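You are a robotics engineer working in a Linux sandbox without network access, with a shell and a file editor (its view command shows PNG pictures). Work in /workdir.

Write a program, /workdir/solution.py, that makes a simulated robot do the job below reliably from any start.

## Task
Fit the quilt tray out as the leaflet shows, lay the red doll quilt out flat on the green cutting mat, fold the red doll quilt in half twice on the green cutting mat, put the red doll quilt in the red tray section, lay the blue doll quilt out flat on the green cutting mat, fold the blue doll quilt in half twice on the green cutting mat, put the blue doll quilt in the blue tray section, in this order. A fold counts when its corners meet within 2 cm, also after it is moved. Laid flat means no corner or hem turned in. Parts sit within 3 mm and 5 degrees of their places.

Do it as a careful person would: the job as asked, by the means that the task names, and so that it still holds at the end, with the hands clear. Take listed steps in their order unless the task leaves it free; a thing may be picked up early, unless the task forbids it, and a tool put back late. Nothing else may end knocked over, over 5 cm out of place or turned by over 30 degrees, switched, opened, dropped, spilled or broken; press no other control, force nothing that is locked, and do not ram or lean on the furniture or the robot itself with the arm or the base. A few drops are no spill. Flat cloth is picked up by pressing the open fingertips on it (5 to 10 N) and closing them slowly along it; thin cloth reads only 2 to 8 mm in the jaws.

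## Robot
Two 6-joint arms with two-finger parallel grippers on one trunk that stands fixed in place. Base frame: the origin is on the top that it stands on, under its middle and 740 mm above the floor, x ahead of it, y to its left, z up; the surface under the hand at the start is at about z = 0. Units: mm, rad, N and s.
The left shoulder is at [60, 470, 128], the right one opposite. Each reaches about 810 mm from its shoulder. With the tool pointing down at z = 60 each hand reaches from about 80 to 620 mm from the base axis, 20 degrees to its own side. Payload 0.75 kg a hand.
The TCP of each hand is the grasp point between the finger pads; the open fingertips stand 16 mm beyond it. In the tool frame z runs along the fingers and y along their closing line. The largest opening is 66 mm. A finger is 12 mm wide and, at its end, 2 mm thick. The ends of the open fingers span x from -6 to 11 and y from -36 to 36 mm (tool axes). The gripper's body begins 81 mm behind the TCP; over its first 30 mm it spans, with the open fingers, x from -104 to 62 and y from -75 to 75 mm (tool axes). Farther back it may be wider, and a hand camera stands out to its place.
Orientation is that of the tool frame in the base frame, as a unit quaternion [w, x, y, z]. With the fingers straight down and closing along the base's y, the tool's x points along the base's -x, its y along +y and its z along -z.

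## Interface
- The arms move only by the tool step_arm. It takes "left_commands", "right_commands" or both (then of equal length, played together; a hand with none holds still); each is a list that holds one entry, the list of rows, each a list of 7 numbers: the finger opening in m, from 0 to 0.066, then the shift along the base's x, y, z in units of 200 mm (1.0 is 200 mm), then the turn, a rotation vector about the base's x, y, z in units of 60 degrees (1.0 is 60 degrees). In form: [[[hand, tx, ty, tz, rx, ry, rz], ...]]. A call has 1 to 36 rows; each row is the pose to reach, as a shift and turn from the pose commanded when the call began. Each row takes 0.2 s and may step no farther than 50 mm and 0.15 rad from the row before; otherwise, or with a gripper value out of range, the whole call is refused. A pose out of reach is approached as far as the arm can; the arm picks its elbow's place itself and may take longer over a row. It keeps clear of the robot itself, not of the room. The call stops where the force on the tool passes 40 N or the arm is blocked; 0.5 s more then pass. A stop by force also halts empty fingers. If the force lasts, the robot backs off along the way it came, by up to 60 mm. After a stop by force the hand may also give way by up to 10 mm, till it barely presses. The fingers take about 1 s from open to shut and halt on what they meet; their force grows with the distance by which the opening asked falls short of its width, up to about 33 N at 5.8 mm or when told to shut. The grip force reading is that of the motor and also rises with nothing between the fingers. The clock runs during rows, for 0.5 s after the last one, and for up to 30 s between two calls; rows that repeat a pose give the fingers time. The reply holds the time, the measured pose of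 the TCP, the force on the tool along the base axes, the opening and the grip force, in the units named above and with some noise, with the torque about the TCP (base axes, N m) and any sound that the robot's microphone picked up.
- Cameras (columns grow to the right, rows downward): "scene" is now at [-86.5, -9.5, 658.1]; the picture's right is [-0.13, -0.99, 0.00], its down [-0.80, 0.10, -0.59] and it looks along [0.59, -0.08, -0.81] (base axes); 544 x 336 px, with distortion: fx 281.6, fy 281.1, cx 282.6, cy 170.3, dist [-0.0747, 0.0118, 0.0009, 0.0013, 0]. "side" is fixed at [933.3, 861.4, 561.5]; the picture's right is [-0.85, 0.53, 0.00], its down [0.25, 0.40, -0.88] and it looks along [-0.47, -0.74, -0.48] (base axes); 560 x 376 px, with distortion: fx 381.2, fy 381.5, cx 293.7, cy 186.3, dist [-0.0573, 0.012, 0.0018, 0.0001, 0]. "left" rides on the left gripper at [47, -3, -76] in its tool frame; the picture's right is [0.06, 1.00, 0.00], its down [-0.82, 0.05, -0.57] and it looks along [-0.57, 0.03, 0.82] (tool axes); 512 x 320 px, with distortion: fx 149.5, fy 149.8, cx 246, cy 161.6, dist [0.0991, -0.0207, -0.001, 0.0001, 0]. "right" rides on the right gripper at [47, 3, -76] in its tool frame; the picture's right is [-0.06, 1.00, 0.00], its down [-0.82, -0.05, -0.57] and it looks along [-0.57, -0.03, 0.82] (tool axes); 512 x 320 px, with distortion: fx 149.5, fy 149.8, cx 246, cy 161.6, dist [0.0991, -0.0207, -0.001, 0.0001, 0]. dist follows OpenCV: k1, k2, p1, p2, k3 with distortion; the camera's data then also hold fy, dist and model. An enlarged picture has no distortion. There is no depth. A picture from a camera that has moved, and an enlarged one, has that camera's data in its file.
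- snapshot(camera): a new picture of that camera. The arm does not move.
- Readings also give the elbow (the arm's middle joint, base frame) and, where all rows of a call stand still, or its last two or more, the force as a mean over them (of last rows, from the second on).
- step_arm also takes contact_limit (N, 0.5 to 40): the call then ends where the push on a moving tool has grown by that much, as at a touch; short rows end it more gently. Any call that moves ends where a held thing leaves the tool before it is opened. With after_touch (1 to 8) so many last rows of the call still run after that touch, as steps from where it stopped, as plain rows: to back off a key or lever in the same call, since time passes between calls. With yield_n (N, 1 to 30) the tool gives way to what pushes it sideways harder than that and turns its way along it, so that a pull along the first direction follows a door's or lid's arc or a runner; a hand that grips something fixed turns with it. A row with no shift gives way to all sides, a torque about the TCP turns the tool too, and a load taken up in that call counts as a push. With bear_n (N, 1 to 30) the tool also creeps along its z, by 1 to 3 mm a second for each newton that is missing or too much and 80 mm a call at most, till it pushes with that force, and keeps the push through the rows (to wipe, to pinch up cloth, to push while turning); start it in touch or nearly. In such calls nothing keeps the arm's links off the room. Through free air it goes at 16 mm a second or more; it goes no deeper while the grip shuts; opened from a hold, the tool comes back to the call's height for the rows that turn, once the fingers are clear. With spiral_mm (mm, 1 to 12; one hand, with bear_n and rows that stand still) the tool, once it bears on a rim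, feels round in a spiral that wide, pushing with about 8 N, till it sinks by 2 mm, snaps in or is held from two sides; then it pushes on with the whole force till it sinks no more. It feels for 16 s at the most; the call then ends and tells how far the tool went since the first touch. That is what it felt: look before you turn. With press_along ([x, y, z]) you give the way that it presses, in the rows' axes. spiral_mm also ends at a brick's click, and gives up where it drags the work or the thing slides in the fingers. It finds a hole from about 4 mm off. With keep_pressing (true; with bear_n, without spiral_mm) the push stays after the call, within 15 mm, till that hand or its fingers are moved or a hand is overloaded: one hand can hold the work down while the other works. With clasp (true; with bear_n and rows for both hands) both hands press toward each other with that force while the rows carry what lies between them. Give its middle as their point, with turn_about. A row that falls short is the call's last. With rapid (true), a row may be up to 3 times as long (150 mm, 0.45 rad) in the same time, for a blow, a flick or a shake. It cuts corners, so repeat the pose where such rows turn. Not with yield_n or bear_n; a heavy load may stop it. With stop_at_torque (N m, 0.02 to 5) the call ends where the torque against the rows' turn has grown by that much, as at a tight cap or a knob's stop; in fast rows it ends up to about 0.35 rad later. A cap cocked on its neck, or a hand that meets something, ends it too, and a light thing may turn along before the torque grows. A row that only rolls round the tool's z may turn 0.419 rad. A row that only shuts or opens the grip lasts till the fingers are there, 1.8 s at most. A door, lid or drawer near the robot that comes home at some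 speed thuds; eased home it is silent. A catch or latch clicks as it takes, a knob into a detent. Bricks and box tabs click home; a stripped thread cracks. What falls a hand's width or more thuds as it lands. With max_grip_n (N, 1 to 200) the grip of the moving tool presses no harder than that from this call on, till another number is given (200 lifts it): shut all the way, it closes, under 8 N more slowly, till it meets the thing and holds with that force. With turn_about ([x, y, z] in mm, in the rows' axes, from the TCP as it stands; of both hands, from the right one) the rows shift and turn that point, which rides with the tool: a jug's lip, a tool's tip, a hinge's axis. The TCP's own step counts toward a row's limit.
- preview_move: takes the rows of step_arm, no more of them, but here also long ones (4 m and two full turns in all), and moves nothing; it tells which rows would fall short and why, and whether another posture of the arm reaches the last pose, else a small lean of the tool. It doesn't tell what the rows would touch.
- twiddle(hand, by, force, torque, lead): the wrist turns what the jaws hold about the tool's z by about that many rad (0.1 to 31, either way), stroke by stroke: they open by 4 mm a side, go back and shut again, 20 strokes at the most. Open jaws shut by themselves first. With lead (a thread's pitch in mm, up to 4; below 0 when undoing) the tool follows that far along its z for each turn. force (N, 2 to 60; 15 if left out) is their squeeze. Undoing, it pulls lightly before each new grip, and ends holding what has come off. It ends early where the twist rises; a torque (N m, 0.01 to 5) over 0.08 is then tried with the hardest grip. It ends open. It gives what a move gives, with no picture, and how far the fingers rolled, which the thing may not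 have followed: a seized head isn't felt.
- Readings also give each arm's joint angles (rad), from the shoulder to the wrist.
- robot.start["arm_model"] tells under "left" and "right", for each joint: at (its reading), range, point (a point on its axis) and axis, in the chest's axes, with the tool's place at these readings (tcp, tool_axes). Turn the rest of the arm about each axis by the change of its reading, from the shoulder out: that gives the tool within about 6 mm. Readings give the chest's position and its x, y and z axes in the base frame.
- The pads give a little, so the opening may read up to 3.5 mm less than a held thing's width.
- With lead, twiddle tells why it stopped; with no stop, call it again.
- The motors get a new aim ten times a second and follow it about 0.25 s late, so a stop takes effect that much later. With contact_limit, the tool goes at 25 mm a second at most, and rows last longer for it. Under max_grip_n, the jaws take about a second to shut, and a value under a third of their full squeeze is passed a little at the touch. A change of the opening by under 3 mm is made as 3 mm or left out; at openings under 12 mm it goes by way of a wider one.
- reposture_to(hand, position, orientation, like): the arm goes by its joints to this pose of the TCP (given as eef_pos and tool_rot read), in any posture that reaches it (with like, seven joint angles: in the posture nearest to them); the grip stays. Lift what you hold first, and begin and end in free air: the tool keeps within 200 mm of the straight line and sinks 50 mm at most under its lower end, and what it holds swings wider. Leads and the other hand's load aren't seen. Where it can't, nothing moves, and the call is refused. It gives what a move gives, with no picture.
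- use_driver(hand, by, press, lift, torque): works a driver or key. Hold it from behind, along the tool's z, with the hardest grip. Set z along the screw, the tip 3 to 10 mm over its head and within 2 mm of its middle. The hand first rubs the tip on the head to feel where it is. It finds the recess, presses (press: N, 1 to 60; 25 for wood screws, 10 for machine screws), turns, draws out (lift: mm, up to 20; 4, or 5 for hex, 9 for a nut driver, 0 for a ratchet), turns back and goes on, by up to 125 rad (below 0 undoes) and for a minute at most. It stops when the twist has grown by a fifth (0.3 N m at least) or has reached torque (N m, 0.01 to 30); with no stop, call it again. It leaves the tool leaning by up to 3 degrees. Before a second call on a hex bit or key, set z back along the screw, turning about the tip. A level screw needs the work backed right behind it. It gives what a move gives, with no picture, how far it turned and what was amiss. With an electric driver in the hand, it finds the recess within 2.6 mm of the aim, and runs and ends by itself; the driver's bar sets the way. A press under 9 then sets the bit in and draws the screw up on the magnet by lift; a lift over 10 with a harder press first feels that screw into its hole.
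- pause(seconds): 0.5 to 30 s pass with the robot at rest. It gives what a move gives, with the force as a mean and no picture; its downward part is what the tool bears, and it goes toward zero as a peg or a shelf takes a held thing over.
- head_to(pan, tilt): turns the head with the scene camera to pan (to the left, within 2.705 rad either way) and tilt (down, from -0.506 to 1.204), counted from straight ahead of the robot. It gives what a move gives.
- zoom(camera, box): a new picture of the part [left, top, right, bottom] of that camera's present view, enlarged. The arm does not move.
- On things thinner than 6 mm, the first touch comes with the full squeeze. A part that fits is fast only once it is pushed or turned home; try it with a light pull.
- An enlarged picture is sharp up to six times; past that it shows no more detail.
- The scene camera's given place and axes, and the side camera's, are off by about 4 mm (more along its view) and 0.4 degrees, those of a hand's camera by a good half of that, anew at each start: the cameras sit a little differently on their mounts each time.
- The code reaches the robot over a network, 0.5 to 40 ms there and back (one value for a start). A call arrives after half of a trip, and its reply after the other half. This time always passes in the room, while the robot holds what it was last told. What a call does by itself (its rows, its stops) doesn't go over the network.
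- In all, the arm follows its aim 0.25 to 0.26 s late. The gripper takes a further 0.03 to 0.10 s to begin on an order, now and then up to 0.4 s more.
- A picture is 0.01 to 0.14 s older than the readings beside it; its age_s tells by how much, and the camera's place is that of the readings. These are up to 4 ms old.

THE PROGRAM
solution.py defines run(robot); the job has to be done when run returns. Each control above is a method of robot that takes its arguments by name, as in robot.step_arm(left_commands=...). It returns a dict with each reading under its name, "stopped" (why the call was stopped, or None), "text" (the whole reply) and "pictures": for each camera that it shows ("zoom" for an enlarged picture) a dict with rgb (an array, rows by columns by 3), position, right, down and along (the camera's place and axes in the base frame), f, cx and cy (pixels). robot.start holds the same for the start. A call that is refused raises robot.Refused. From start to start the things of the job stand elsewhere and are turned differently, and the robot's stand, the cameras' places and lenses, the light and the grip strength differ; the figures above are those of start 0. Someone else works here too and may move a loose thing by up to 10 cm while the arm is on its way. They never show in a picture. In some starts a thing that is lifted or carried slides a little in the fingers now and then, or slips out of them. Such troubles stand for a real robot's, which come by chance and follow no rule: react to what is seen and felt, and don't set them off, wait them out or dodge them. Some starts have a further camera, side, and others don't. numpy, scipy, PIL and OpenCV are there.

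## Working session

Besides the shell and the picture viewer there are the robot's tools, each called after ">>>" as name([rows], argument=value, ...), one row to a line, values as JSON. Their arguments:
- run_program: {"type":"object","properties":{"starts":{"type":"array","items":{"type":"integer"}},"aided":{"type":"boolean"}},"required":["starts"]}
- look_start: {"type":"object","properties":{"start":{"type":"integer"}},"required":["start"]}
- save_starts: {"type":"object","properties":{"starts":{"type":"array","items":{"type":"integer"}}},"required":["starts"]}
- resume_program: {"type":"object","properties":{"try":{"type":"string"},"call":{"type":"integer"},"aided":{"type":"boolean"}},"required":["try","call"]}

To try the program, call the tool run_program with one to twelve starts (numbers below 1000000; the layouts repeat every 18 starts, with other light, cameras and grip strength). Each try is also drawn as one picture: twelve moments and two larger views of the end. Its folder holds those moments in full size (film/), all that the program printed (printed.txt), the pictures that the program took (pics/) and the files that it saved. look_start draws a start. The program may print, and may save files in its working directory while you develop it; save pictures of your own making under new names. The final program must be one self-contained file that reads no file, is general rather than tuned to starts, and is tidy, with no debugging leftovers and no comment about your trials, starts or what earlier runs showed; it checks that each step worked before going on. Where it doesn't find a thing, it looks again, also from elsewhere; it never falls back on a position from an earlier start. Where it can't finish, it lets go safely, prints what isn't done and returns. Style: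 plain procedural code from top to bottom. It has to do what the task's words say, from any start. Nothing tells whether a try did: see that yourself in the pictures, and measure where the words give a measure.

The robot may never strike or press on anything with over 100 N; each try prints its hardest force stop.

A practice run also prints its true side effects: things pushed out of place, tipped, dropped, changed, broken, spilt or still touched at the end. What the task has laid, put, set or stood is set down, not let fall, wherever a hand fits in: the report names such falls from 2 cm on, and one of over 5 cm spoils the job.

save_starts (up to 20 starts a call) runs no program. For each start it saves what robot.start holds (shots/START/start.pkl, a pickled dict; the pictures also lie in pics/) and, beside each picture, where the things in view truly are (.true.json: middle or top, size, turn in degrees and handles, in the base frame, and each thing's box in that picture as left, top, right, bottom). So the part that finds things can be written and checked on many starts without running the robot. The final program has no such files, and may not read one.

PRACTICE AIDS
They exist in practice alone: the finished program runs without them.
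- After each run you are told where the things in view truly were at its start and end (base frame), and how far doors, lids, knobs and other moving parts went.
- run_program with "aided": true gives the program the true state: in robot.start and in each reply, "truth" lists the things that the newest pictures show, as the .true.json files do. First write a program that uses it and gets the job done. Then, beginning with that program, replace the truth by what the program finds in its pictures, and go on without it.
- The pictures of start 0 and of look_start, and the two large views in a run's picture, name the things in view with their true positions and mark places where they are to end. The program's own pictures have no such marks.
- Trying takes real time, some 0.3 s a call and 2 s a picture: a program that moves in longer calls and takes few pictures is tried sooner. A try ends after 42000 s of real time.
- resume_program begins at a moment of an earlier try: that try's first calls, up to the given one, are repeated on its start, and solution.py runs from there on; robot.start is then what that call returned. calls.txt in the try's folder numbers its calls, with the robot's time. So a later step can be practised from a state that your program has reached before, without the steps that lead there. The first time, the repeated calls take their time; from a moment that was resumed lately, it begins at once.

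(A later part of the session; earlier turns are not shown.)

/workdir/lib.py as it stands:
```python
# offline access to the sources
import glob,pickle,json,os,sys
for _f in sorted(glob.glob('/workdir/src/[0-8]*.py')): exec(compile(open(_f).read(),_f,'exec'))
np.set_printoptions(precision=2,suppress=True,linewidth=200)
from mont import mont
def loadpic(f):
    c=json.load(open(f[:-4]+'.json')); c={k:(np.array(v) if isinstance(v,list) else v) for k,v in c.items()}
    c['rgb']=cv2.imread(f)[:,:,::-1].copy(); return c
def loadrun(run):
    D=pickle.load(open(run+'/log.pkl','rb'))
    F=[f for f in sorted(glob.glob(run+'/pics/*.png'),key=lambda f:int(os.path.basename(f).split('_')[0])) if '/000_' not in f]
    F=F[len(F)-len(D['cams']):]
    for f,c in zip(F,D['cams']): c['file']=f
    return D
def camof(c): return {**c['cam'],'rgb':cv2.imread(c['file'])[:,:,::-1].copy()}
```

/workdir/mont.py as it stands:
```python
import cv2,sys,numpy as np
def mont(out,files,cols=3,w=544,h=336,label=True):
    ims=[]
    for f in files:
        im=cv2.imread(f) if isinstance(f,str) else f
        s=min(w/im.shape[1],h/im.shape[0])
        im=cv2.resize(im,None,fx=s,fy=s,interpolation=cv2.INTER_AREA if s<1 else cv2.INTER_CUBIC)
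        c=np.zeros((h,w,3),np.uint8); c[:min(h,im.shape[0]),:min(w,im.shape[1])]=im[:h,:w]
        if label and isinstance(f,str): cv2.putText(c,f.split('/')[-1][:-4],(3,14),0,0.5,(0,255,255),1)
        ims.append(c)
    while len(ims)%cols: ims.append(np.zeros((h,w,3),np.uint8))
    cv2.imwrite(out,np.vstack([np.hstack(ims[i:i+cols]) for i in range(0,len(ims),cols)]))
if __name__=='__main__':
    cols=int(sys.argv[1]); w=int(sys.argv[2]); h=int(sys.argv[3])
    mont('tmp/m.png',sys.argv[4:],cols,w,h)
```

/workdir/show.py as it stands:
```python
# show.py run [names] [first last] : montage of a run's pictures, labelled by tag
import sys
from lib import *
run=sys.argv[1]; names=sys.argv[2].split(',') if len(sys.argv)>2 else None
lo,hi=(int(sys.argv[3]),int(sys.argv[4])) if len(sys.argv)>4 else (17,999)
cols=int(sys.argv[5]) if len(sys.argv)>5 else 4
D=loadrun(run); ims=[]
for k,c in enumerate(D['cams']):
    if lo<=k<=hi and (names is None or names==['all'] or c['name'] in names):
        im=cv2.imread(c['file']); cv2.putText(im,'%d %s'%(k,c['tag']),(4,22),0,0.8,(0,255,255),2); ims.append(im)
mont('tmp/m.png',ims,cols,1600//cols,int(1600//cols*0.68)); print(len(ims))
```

>>> resume_program(try="031_start2", call=82, aided=true)

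```text
start 2: the program ran to its end; ended at 375 s after 134 calls; force stops 0; side effects: none; picture: runs/043_start2/film.png
truly, at the start (base frame, mm): oak quilt tray middle [382.0, -418.0, 25.0], turned -91.0 degrees; tray divider middle [291.0, -233.0, 36.0], turned 0.0 degrees; cedar block middle [421.0, -234.0, 24.0], turned 0.0 degrees; lavender block middle [481.0, -234.0, 24.0], turned 0.0 degrees; cedar block middle [541.0, -234.0, 24.0], turned 0.0 degrees; red doll quilt middle [298.0, 218.0, 20.0], its own corners [[296.0, 214.0, 3.0], [377.0, 276.0, 10.0], [418.0, 149.0, 22.0], [221.0, 128.0, 3.0]], 35% lying open; green cutting mat top [380.0, -50.0, 0.0], turned -90.0 degrees; red tray section top [278.0, -416.0, 6.0], turned -91.0 degrees; blue doll quilt middle [548.0, 211.0, 22.0], its own corners [[460.0, 215.0, 3.0], [576.0, 277.0, 3.0], [668.0, 195.0, 9.0], [546.0, 214.0, 74.0]], 28% lying open; blue tray section top [486.0, -420.0, 6.0], turned -91.0 degrees; fittings holder middle [376.0, -233.0, 10.0], turned -90.0 degrees
truly, at the end (base frame, mm): oak quilt tray middle [382.0, -418.0, 25.0], turned -91.0 degrees; tray divider middle [291.0, -237.0, 36.0], turned 0.0 degrees; cedar block middle [421.0, -234.0, 24.0], turned 0.0 degrees; lavender block middle [481.0, -234.0, 24.0], turned 0.0 degrees; cedar block middle [541.0, -234.0, 24.0], turned 0.0 degrees; red doll quilt middle [397.0, 10.0, 13.0], its own corners [[324.0, 64.0, 19.0], [333.0, 80.0, 6.0], [324.0, 73.0, 9.0], [331.0, 81.0, 18.0]], 26% lying open; green cutting mat top [380.0, -50.0, 0.0], turned -90.0 degrees; red tray section top [278.0, -416.0, 6.0], turned -91.0 degrees; blue doll quilt middle [548.0, 211.0, 22.0], its own corners [[460.0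, 215.0, 3.0], [576.0, 277.0, 3.0], [668.0, 195.0, 9.0], [546.0, 214.0, 74.0]], 28% lying open; blue tray section top [486.0, -420.0, 6.0], turned -91.0 degrees; fittings holder middle [376.0, -233.0, 10.0], turned -90.0 degrees; quilt tray leaflet middle [690.0, -100.0, 133.0], turned -90.0 degrees
wall 1675 sim 375
```

```bash
cd /workdir; grep -E "TRUE|STAGE|SEEN|Error|line|stop|FOLDED" runs/043_start2/log.txt | cut -c1-190; python3 show.py runs/043_start2 side 7 99 4
```

```text
[4 148s] TRUE red  [[170, 112, 3], [189, -181, 7], [467, -167, 6], [444, 128, 13]] open 1.0 top 13.0
[4 148s] SEEN [[191, -186], [468, -170], [449, 130], [178, 114]] [278. 300. 271. 301.] rough 5
[10 156s] TRUE red f1shut [[174, 113, 4], [199, -185, 7], [470, -143, 2], [446, 104, 22]] open 0.96 top 22.0
[10 156s] STAGE f1shut [('l', [433, 101, 4], [(3, [-14, 3, -18]), (2, [-23, -245, 4])], 6.8), ('r', [449, -145, 5], [(2, [-22, 1, 3]), (3, [-9, 249, -16])], 2.7)]
[16 168s] TRUE red f1end [[176, 112, 3], [189, -182, 8], [190, -150, 16], [180, 92, 26]] open 0.51 top 38.0
[16 168s] STAGE f1end [('l', [195, 83, 12], [(3, [-15, -2, -17]), (0, [-17, -31, -6])], 2.3), ('r', [205, -160, 14], [(2, [-14, -10, 4]), (1, [-17, 22, -5])], 2.3)]
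[22 179s] TRUE red fold1 [[176, 117, 4], [188, -181, 7], [193, -187, 10], [175, 102, 11]] open 0.52 top 17.0
[22 179s] SEEN [[186, -192], [321, -180], [309, 118], [184, 118]] [136. 299. 125. 310.] rough 10
[22 179s] FOLDED red 2 True
[30 197s] TRUE red turn_strip [[498, 62, 3], [203, 69, 7], [197, 64, 9], [486, 63, 10]] open 0.52 top 17.0
[30 197s] SEEN [[201, -67], [488, -77], [492, 61], [196, 73]] [287. 138. 296. 141.] rough 8
[30 197s] FOLDED red 2 True
[36 206s] TRUE red f2shut [[498, 38, 13], [209, 70, 7], [201, 63, 10], [489, 43, 13]] open 0.47 top 23.0
[36 206s] STAGE f2shut [('l', [475, 35, 6], [(3, [-14, 4, -10]), (0, [-23, 0, -8])], 7.6), ('r', [473, -48, 6], [(0, [-20, 81, 33]), (3, [-11, 85, 35])], 4.2)]
[41 217s] TRUE red f2end pack at [206.  68.] order [1 2 0 3] d [[-7, -6], [-16, -28], [1, -13]] z [ 8. 13. 19. 39.] top 56.0 SPREAD 32
[41 217s] STAGE f2end [('l', [216, 43, 24], [(3, [-9, -1, -19]), (0, [-26, 0, 6])], 3.8), ('r', [222, -40, 23], [(0, [-35, -63, 48]), (3, [-18, -87, 40])], 3.8)]
[47 228s] TRUE red fold2 pack at [206.  69.] order [1 2 0 3] d [[-9, -7], [-13, -21], [-2, 1]] z [ 7.  9. 18. 19.] top 49.0 SPREAD 25
[47 228s] SEEN [[202, -71], [346, -71], [341, 67], [198, 71]] [144. 138. 142. 142.] rough 9
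[47 228s] FOLDED red 4 True
[55 244s] TRUE red slide pack at [321.  77.] order [1 2 0 3] d [[-8, -7], [-10, -18], [-2, 1]] z [ 6.  9. 18. 19.] top 48.0 SPREAD 21
[55 244s] SEEN [[318, -61], [459, -66], [457, 74], [314, 79]] [141. 139. 142. 140.] rough 8
[55 244s] FOLDED red 4 True
[56 244s] TRUE red section pack at [321.  77.] order [1 2 0 3] d [[-8, -7], [-10, -18], [-2, 1]] z [ 6.  9. 18. 19.] top 48.0 SPREAD 21
[66 262s] TRUE red pashut pack at [322.  77.] order [1 2 3 0] d [[-9, -7], [-2, 1], [-10, -18]] z [ 7.  9. 19. 21.] top 50.0 SPREAD 21
[66 262s] STAGE pashut [('r', [295, -47, 106], [(0, [116, -21, 69]), (2, [128, -25, 79]), (3, [134, -12, 75]), (1, [134, -19, 86])], 0.0)]
[70 269s] TRUE red paend pack at [321.  77.] order [1 2 0 3] d [[-8, -7], [-9, -17], [-1, 1]] z [ 6.  9. 18. 18.] top 47.0 SPREAD 20
[70 269s] STAGE paend [('r', [295, -46, 107], [(0, [117, -24, 73]), (2, [128, -27, 80]), (3, [133, -15, 77]), (1, [134, -22, 87])], 0.0)]
[75 278s] TRUE red put_away pack at [321.  77.] order [1 2 0 3] d [[-8, -7], [-9, -17], [-1, 1]] z [ 6.  9. 18. 18.] top 47.0 SPREAD 20
[75 278s] SEEN [[318, -61], [458, -65], [459, 73], [315, 79]] [140. 139. 144. 141.] rough 8
[75 278s] FOLDED red 4 True
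[76 278s] TRUE red section pack at [321.  77.] order [1 2 0 3] d [[-8, -7], [-9, -17], [-1, 1]] z [ 6.  9. 18. 18.] top 47.0 SPREAD 20
[86 296s] TRUE red pashut pack at [322.  77.] order [1 2 3 0] d [[-9, -7], [-2, 1], [-9, -16]] z [ 6.  9. 19. 20.] top 49.0 SPREAD 18
[86 296s] STAGE pashut [('r', [292, -52, 106], [(0, [123, -15, 74]), (2, [133, -20, 82]), (3, [138, -7, 79]), (1, [139, -13, 90])], 0.0)]
[90 303s] TRUE red paend pack at [322.  77.] order [1 2 3 0] d [[-9, -7], [-2, 2], [-9, -16]] z [ 6.  9. 18. 19.] top 47.0 SPREAD 19
[90 303s] STAGE paend [('r', [292, -52, 108], [(0, [122, -17, 76]), (2, [133, -21, 84]), (3, [139, -9, 81]), (1, [139, -15, 91])], 0.0)]
[95 312s] TRUE red put_away pack at [322.  77.] order [1 2 3 0] d [[-9, -7], [-2, 2], [-9, -16]] z [ 6.  9. 18. 19.] top 47.0 SPREAD 19
[95 312s] SEEN [[318, -62], [459, -65], [459, 72], [315, 80]] [140. 138. 144. 142.] rough 9
[95 312s] FOLDED red 4 True
[96 312s] TRUE red section pack at [322.  77.] order [1 2 3 0] d [[-9, -7], [-2, 2], [-9, -16]] z [ 6.  9. 18. 19.] top 47.0 SPREAD 19
[106 331s] TRUE red pashut pack at [322.  77.] order [1 2 3 0] d [[-8, -8], [-1, 1], [-9, -17]] z [ 7.  9. 19. 21.] top 49.0 SPREAD 20
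[106 331s] STAGE pashut [('r', [292, -46, 107], [(0, [115, -18, 75]), (2, [126, -23, 84]), (3, [132, -10, 81]), (1, [133, -17, 90])], 0.0)]
[110 337s] TRUE red paend pack at [322.  77.] order [1 2 3 0] d [[-9, -7], [-2, 1], [-9, -16]] z [ 6.  9. 18. 19.] top 47.0 SPREAD 18
[110 337s] STAGE paend [('r', [292, -45, 109], [(0, [115, -21, 78]), (2, [126, -25, 85]), (3, [131, -13, 83]), (1, [132, -19, 93])], 0.0)]
[115 346s] TRUE red put_away pack at [322.  77.] order [1 2 3 0] d [[-9, -7], [-2, 1], [-9, -16]] z [ 6.  9. 18. 19.] top 47.0 SPREAD 18
[115 346s] SEEN [[318, -61], [458, -65], [459, 72], [315, 79]] [140. 137. 144. 141.] rough 9
[115 346s] FOLDED red 4 True
[116 346s] TRUE red section pack at [322.  77.] order [1 2 3 0] d [[-9, -7], [-2, 1], [-9, -16]] z [ 6.  9. 18. 19.] top 47.0 SPREAD 18
[126 365s] TRUE red pashut pack at [323.  76.] order [1 2 3 0] d [[-9, -6], [-1, 2], [-9, -15]] z [ 7.  9. 19. 21.] top 49.0 SPREAD 19
[126 365s] STAGE pashut [('r', [292, -49, 109], [(0, [120, -19, 76]), (2, [130, -24, 85]), (3, [136, -11, 82]), (1, [135, -18, 92])], 0.0)]
[130 371s] TRUE red paend pack at [323.  77.] order [1 2 3 0] d [[-9, -7], [-2, 1], [-9, -16]] z [ 6.  9. 18. 19.] top 46.0 SPREAD 18
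[130 371s] STAGE paend [('r', [292, -48, 110], [(0, [119, -21, 78]), (2, [129, -25, 85]), (3, [135, -13, 83]), (1, [136, -19, 93])], 0.0)]
13
```

View /workdir/tmp/m.png

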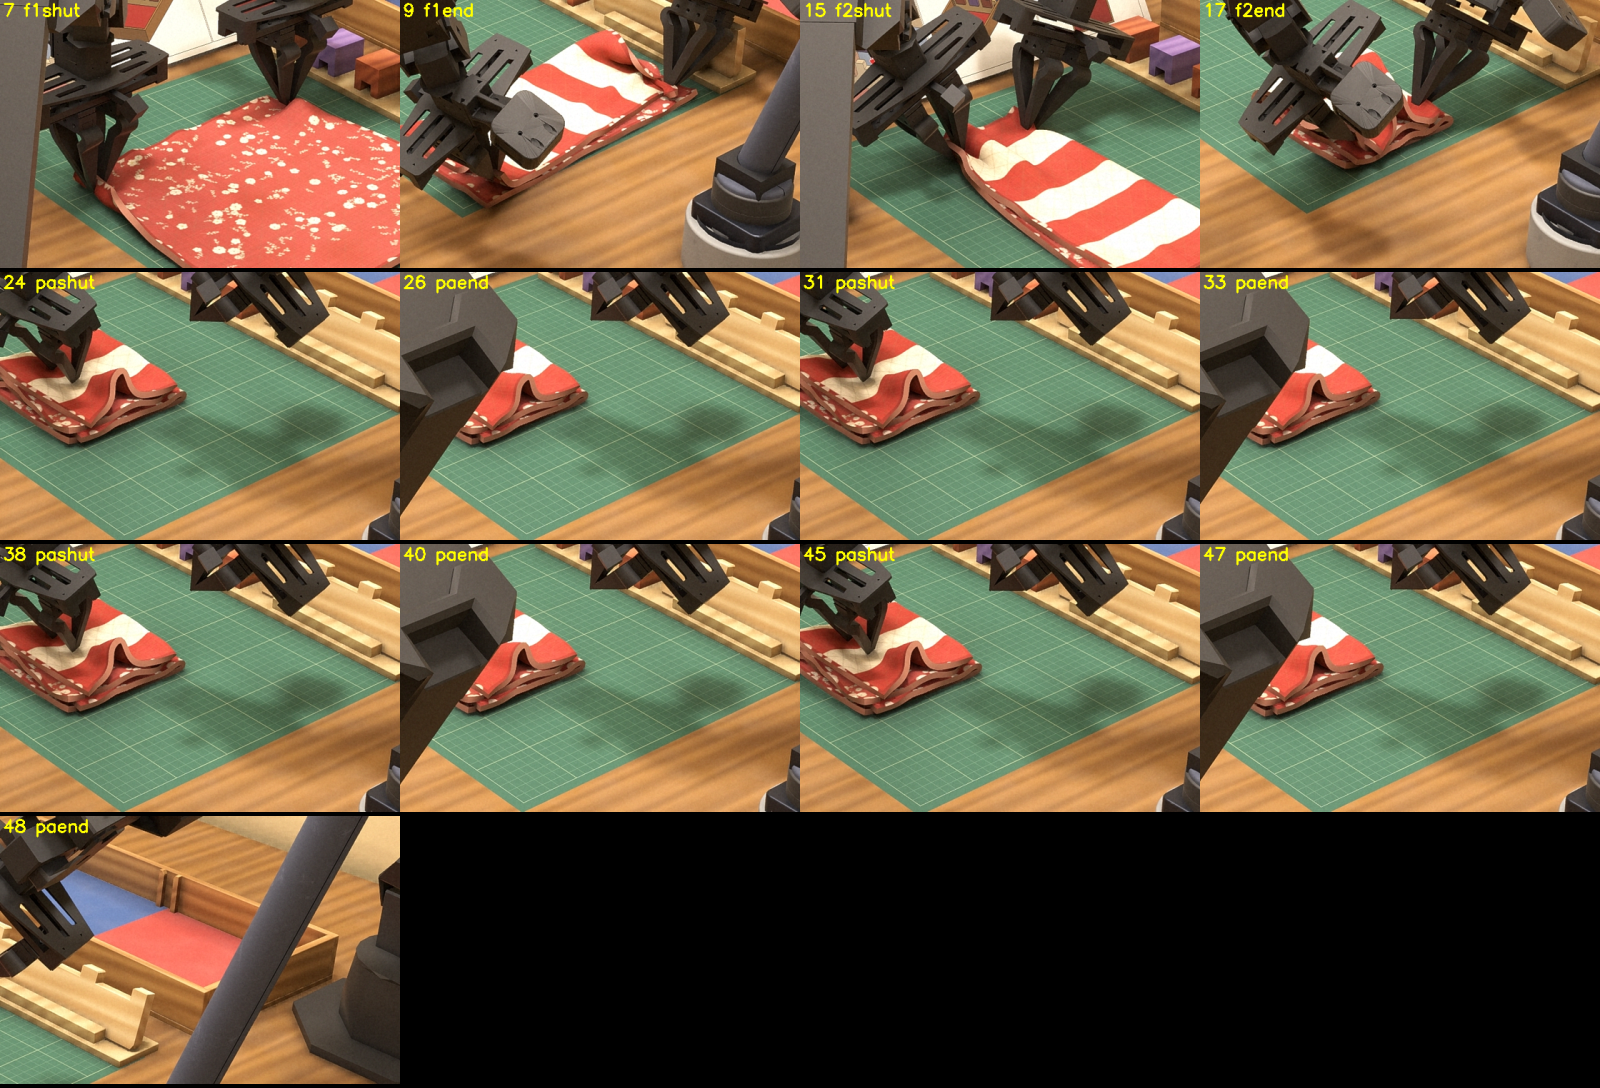

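```bash
cd /workdir; python3 - <<'E'
from lib import *
D=loadrun('runs/043_start2')
for i,l in enumerate(D['log'][:66]):
    for x in l['r']['text'].splitlines():
        if 'reach' in x or 'short' in x: print(i,x[:260])
E
grep -E "^\[(1[1-6]|3[7-9]|4[01]) " runs/043_start2/log.txt | grep move | cut -c1-170
```

```text
60 right hand out of reach, approached as far as the arm can: row 22 (row 22: joint 6 at its end (1 is at the shoulder); short by 21.0 mm and 0.087 rad)
61 right hand out of reach, approached as far as the arm can: row 1 (row 1: joint 6 at its end (1 is at the shoulder); short by 9.0 mm and 0.035 rad)
62 right hand out of reach, approached as far as the arm can: row 4 (row 4: joint 6 at its end (1 is at the shoulder); short by 0.0 mm and 0.0 rad)
63 right hand out of reach, approached as far as the arm can: row 2 (row 2: joint 6 at its end (1 is at the shoulder); short by 4.0 mm and 0.017 rad)
[14 167s]   move left (196.3 81.5 23.0 | -176.7 1.7 -28.6) err (-2.6 -0.1 -1.5 | -0.1 -0.8 1.1) F [-1.5, 5.6, 1.3] gap 2.3 
[14 167s]   move right (205.8 -161.1 23.0 | 183.3 -1.7 28.6) err (-4.2 0.2 0.3 | 0.5 -1.4 -1.5) F [2.1, -0.1, 3.5] gap 2.3 
[15 168s]   move left (196.3 81.5 14.0 | -176.7 1.7 -28.6) err (-0.9 1.9 -1.8 | 0.1 -0.3 0.6) F [0.7, -0.3, 4.1] gap 2.3 
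[15 168s]   move right (205.8 -161.1 14.0 | 183.3 -1.7 28.6) err (-0.7 1.3 0.5 | 0.2 0.2 0.1) F [0.1, 0.6, 4.7] gap 2.3 
[39 215s]   move left (217.0 42.2 33.0 | -182.1 -1.2 -34.4) err (-3.8 -2.5 -2.4 | 0.1 -1.0 1.5) F [-0.6, 2.5, 1.8] gap 3.8 
[39 215s]   move right (221.7 -38.8 33.0 | 177.9 1.2 34.4) err (-3.8 0.1 -1.0 | -0.1 -1.3 -1.5) F [-0.5, -3.4, 2.6] gap 3.8 
[40 217s]   move left (217.0 42.2 24.0 | -182.1 -1.2 -34.4) err (-1.1 0.6 -0.2 | -0.1 -0.1 0.3) F [1.5, -0.4, 3.1] gap 3.8 
[40 217s]   move right (221.7 -38.8 24.0 | 177.9 1.2 34.4) err (0.1 -0.9 -0.8 | -0.1 -0.1 -0.3) F [1.0, 0.7, 4.8] gap 3.8 
```

```bash
cd /workdir; ls; wc -l src/*
```

```text
an1.py
an2.py
an3.py
build.sh
cam.py
cols.py
cols2.py
dims.py
exp
fric.py
fric2.py
fric3.py
ik.py
kin.py
lag.py
lib.py
maps.py
matfit.py
mk.sh
mkresume.py
mont.py
pics
runs
shots
show.py
shows.py
solution.py
src
start0
summ.py
tfit.py
tfit2.py
tips.py
tmp
var.sh
   78 src/00_head.py
  208 src/10_arm.py
  269 src/20_camera.py
  209 src/30_shapes.py
  306 src/40_fit.py
  128 src/50_see_cloth.py
  264 src/60_flatten.py
  138 src/70_fold.py
   43 src/90_main.py
 1643 total
```

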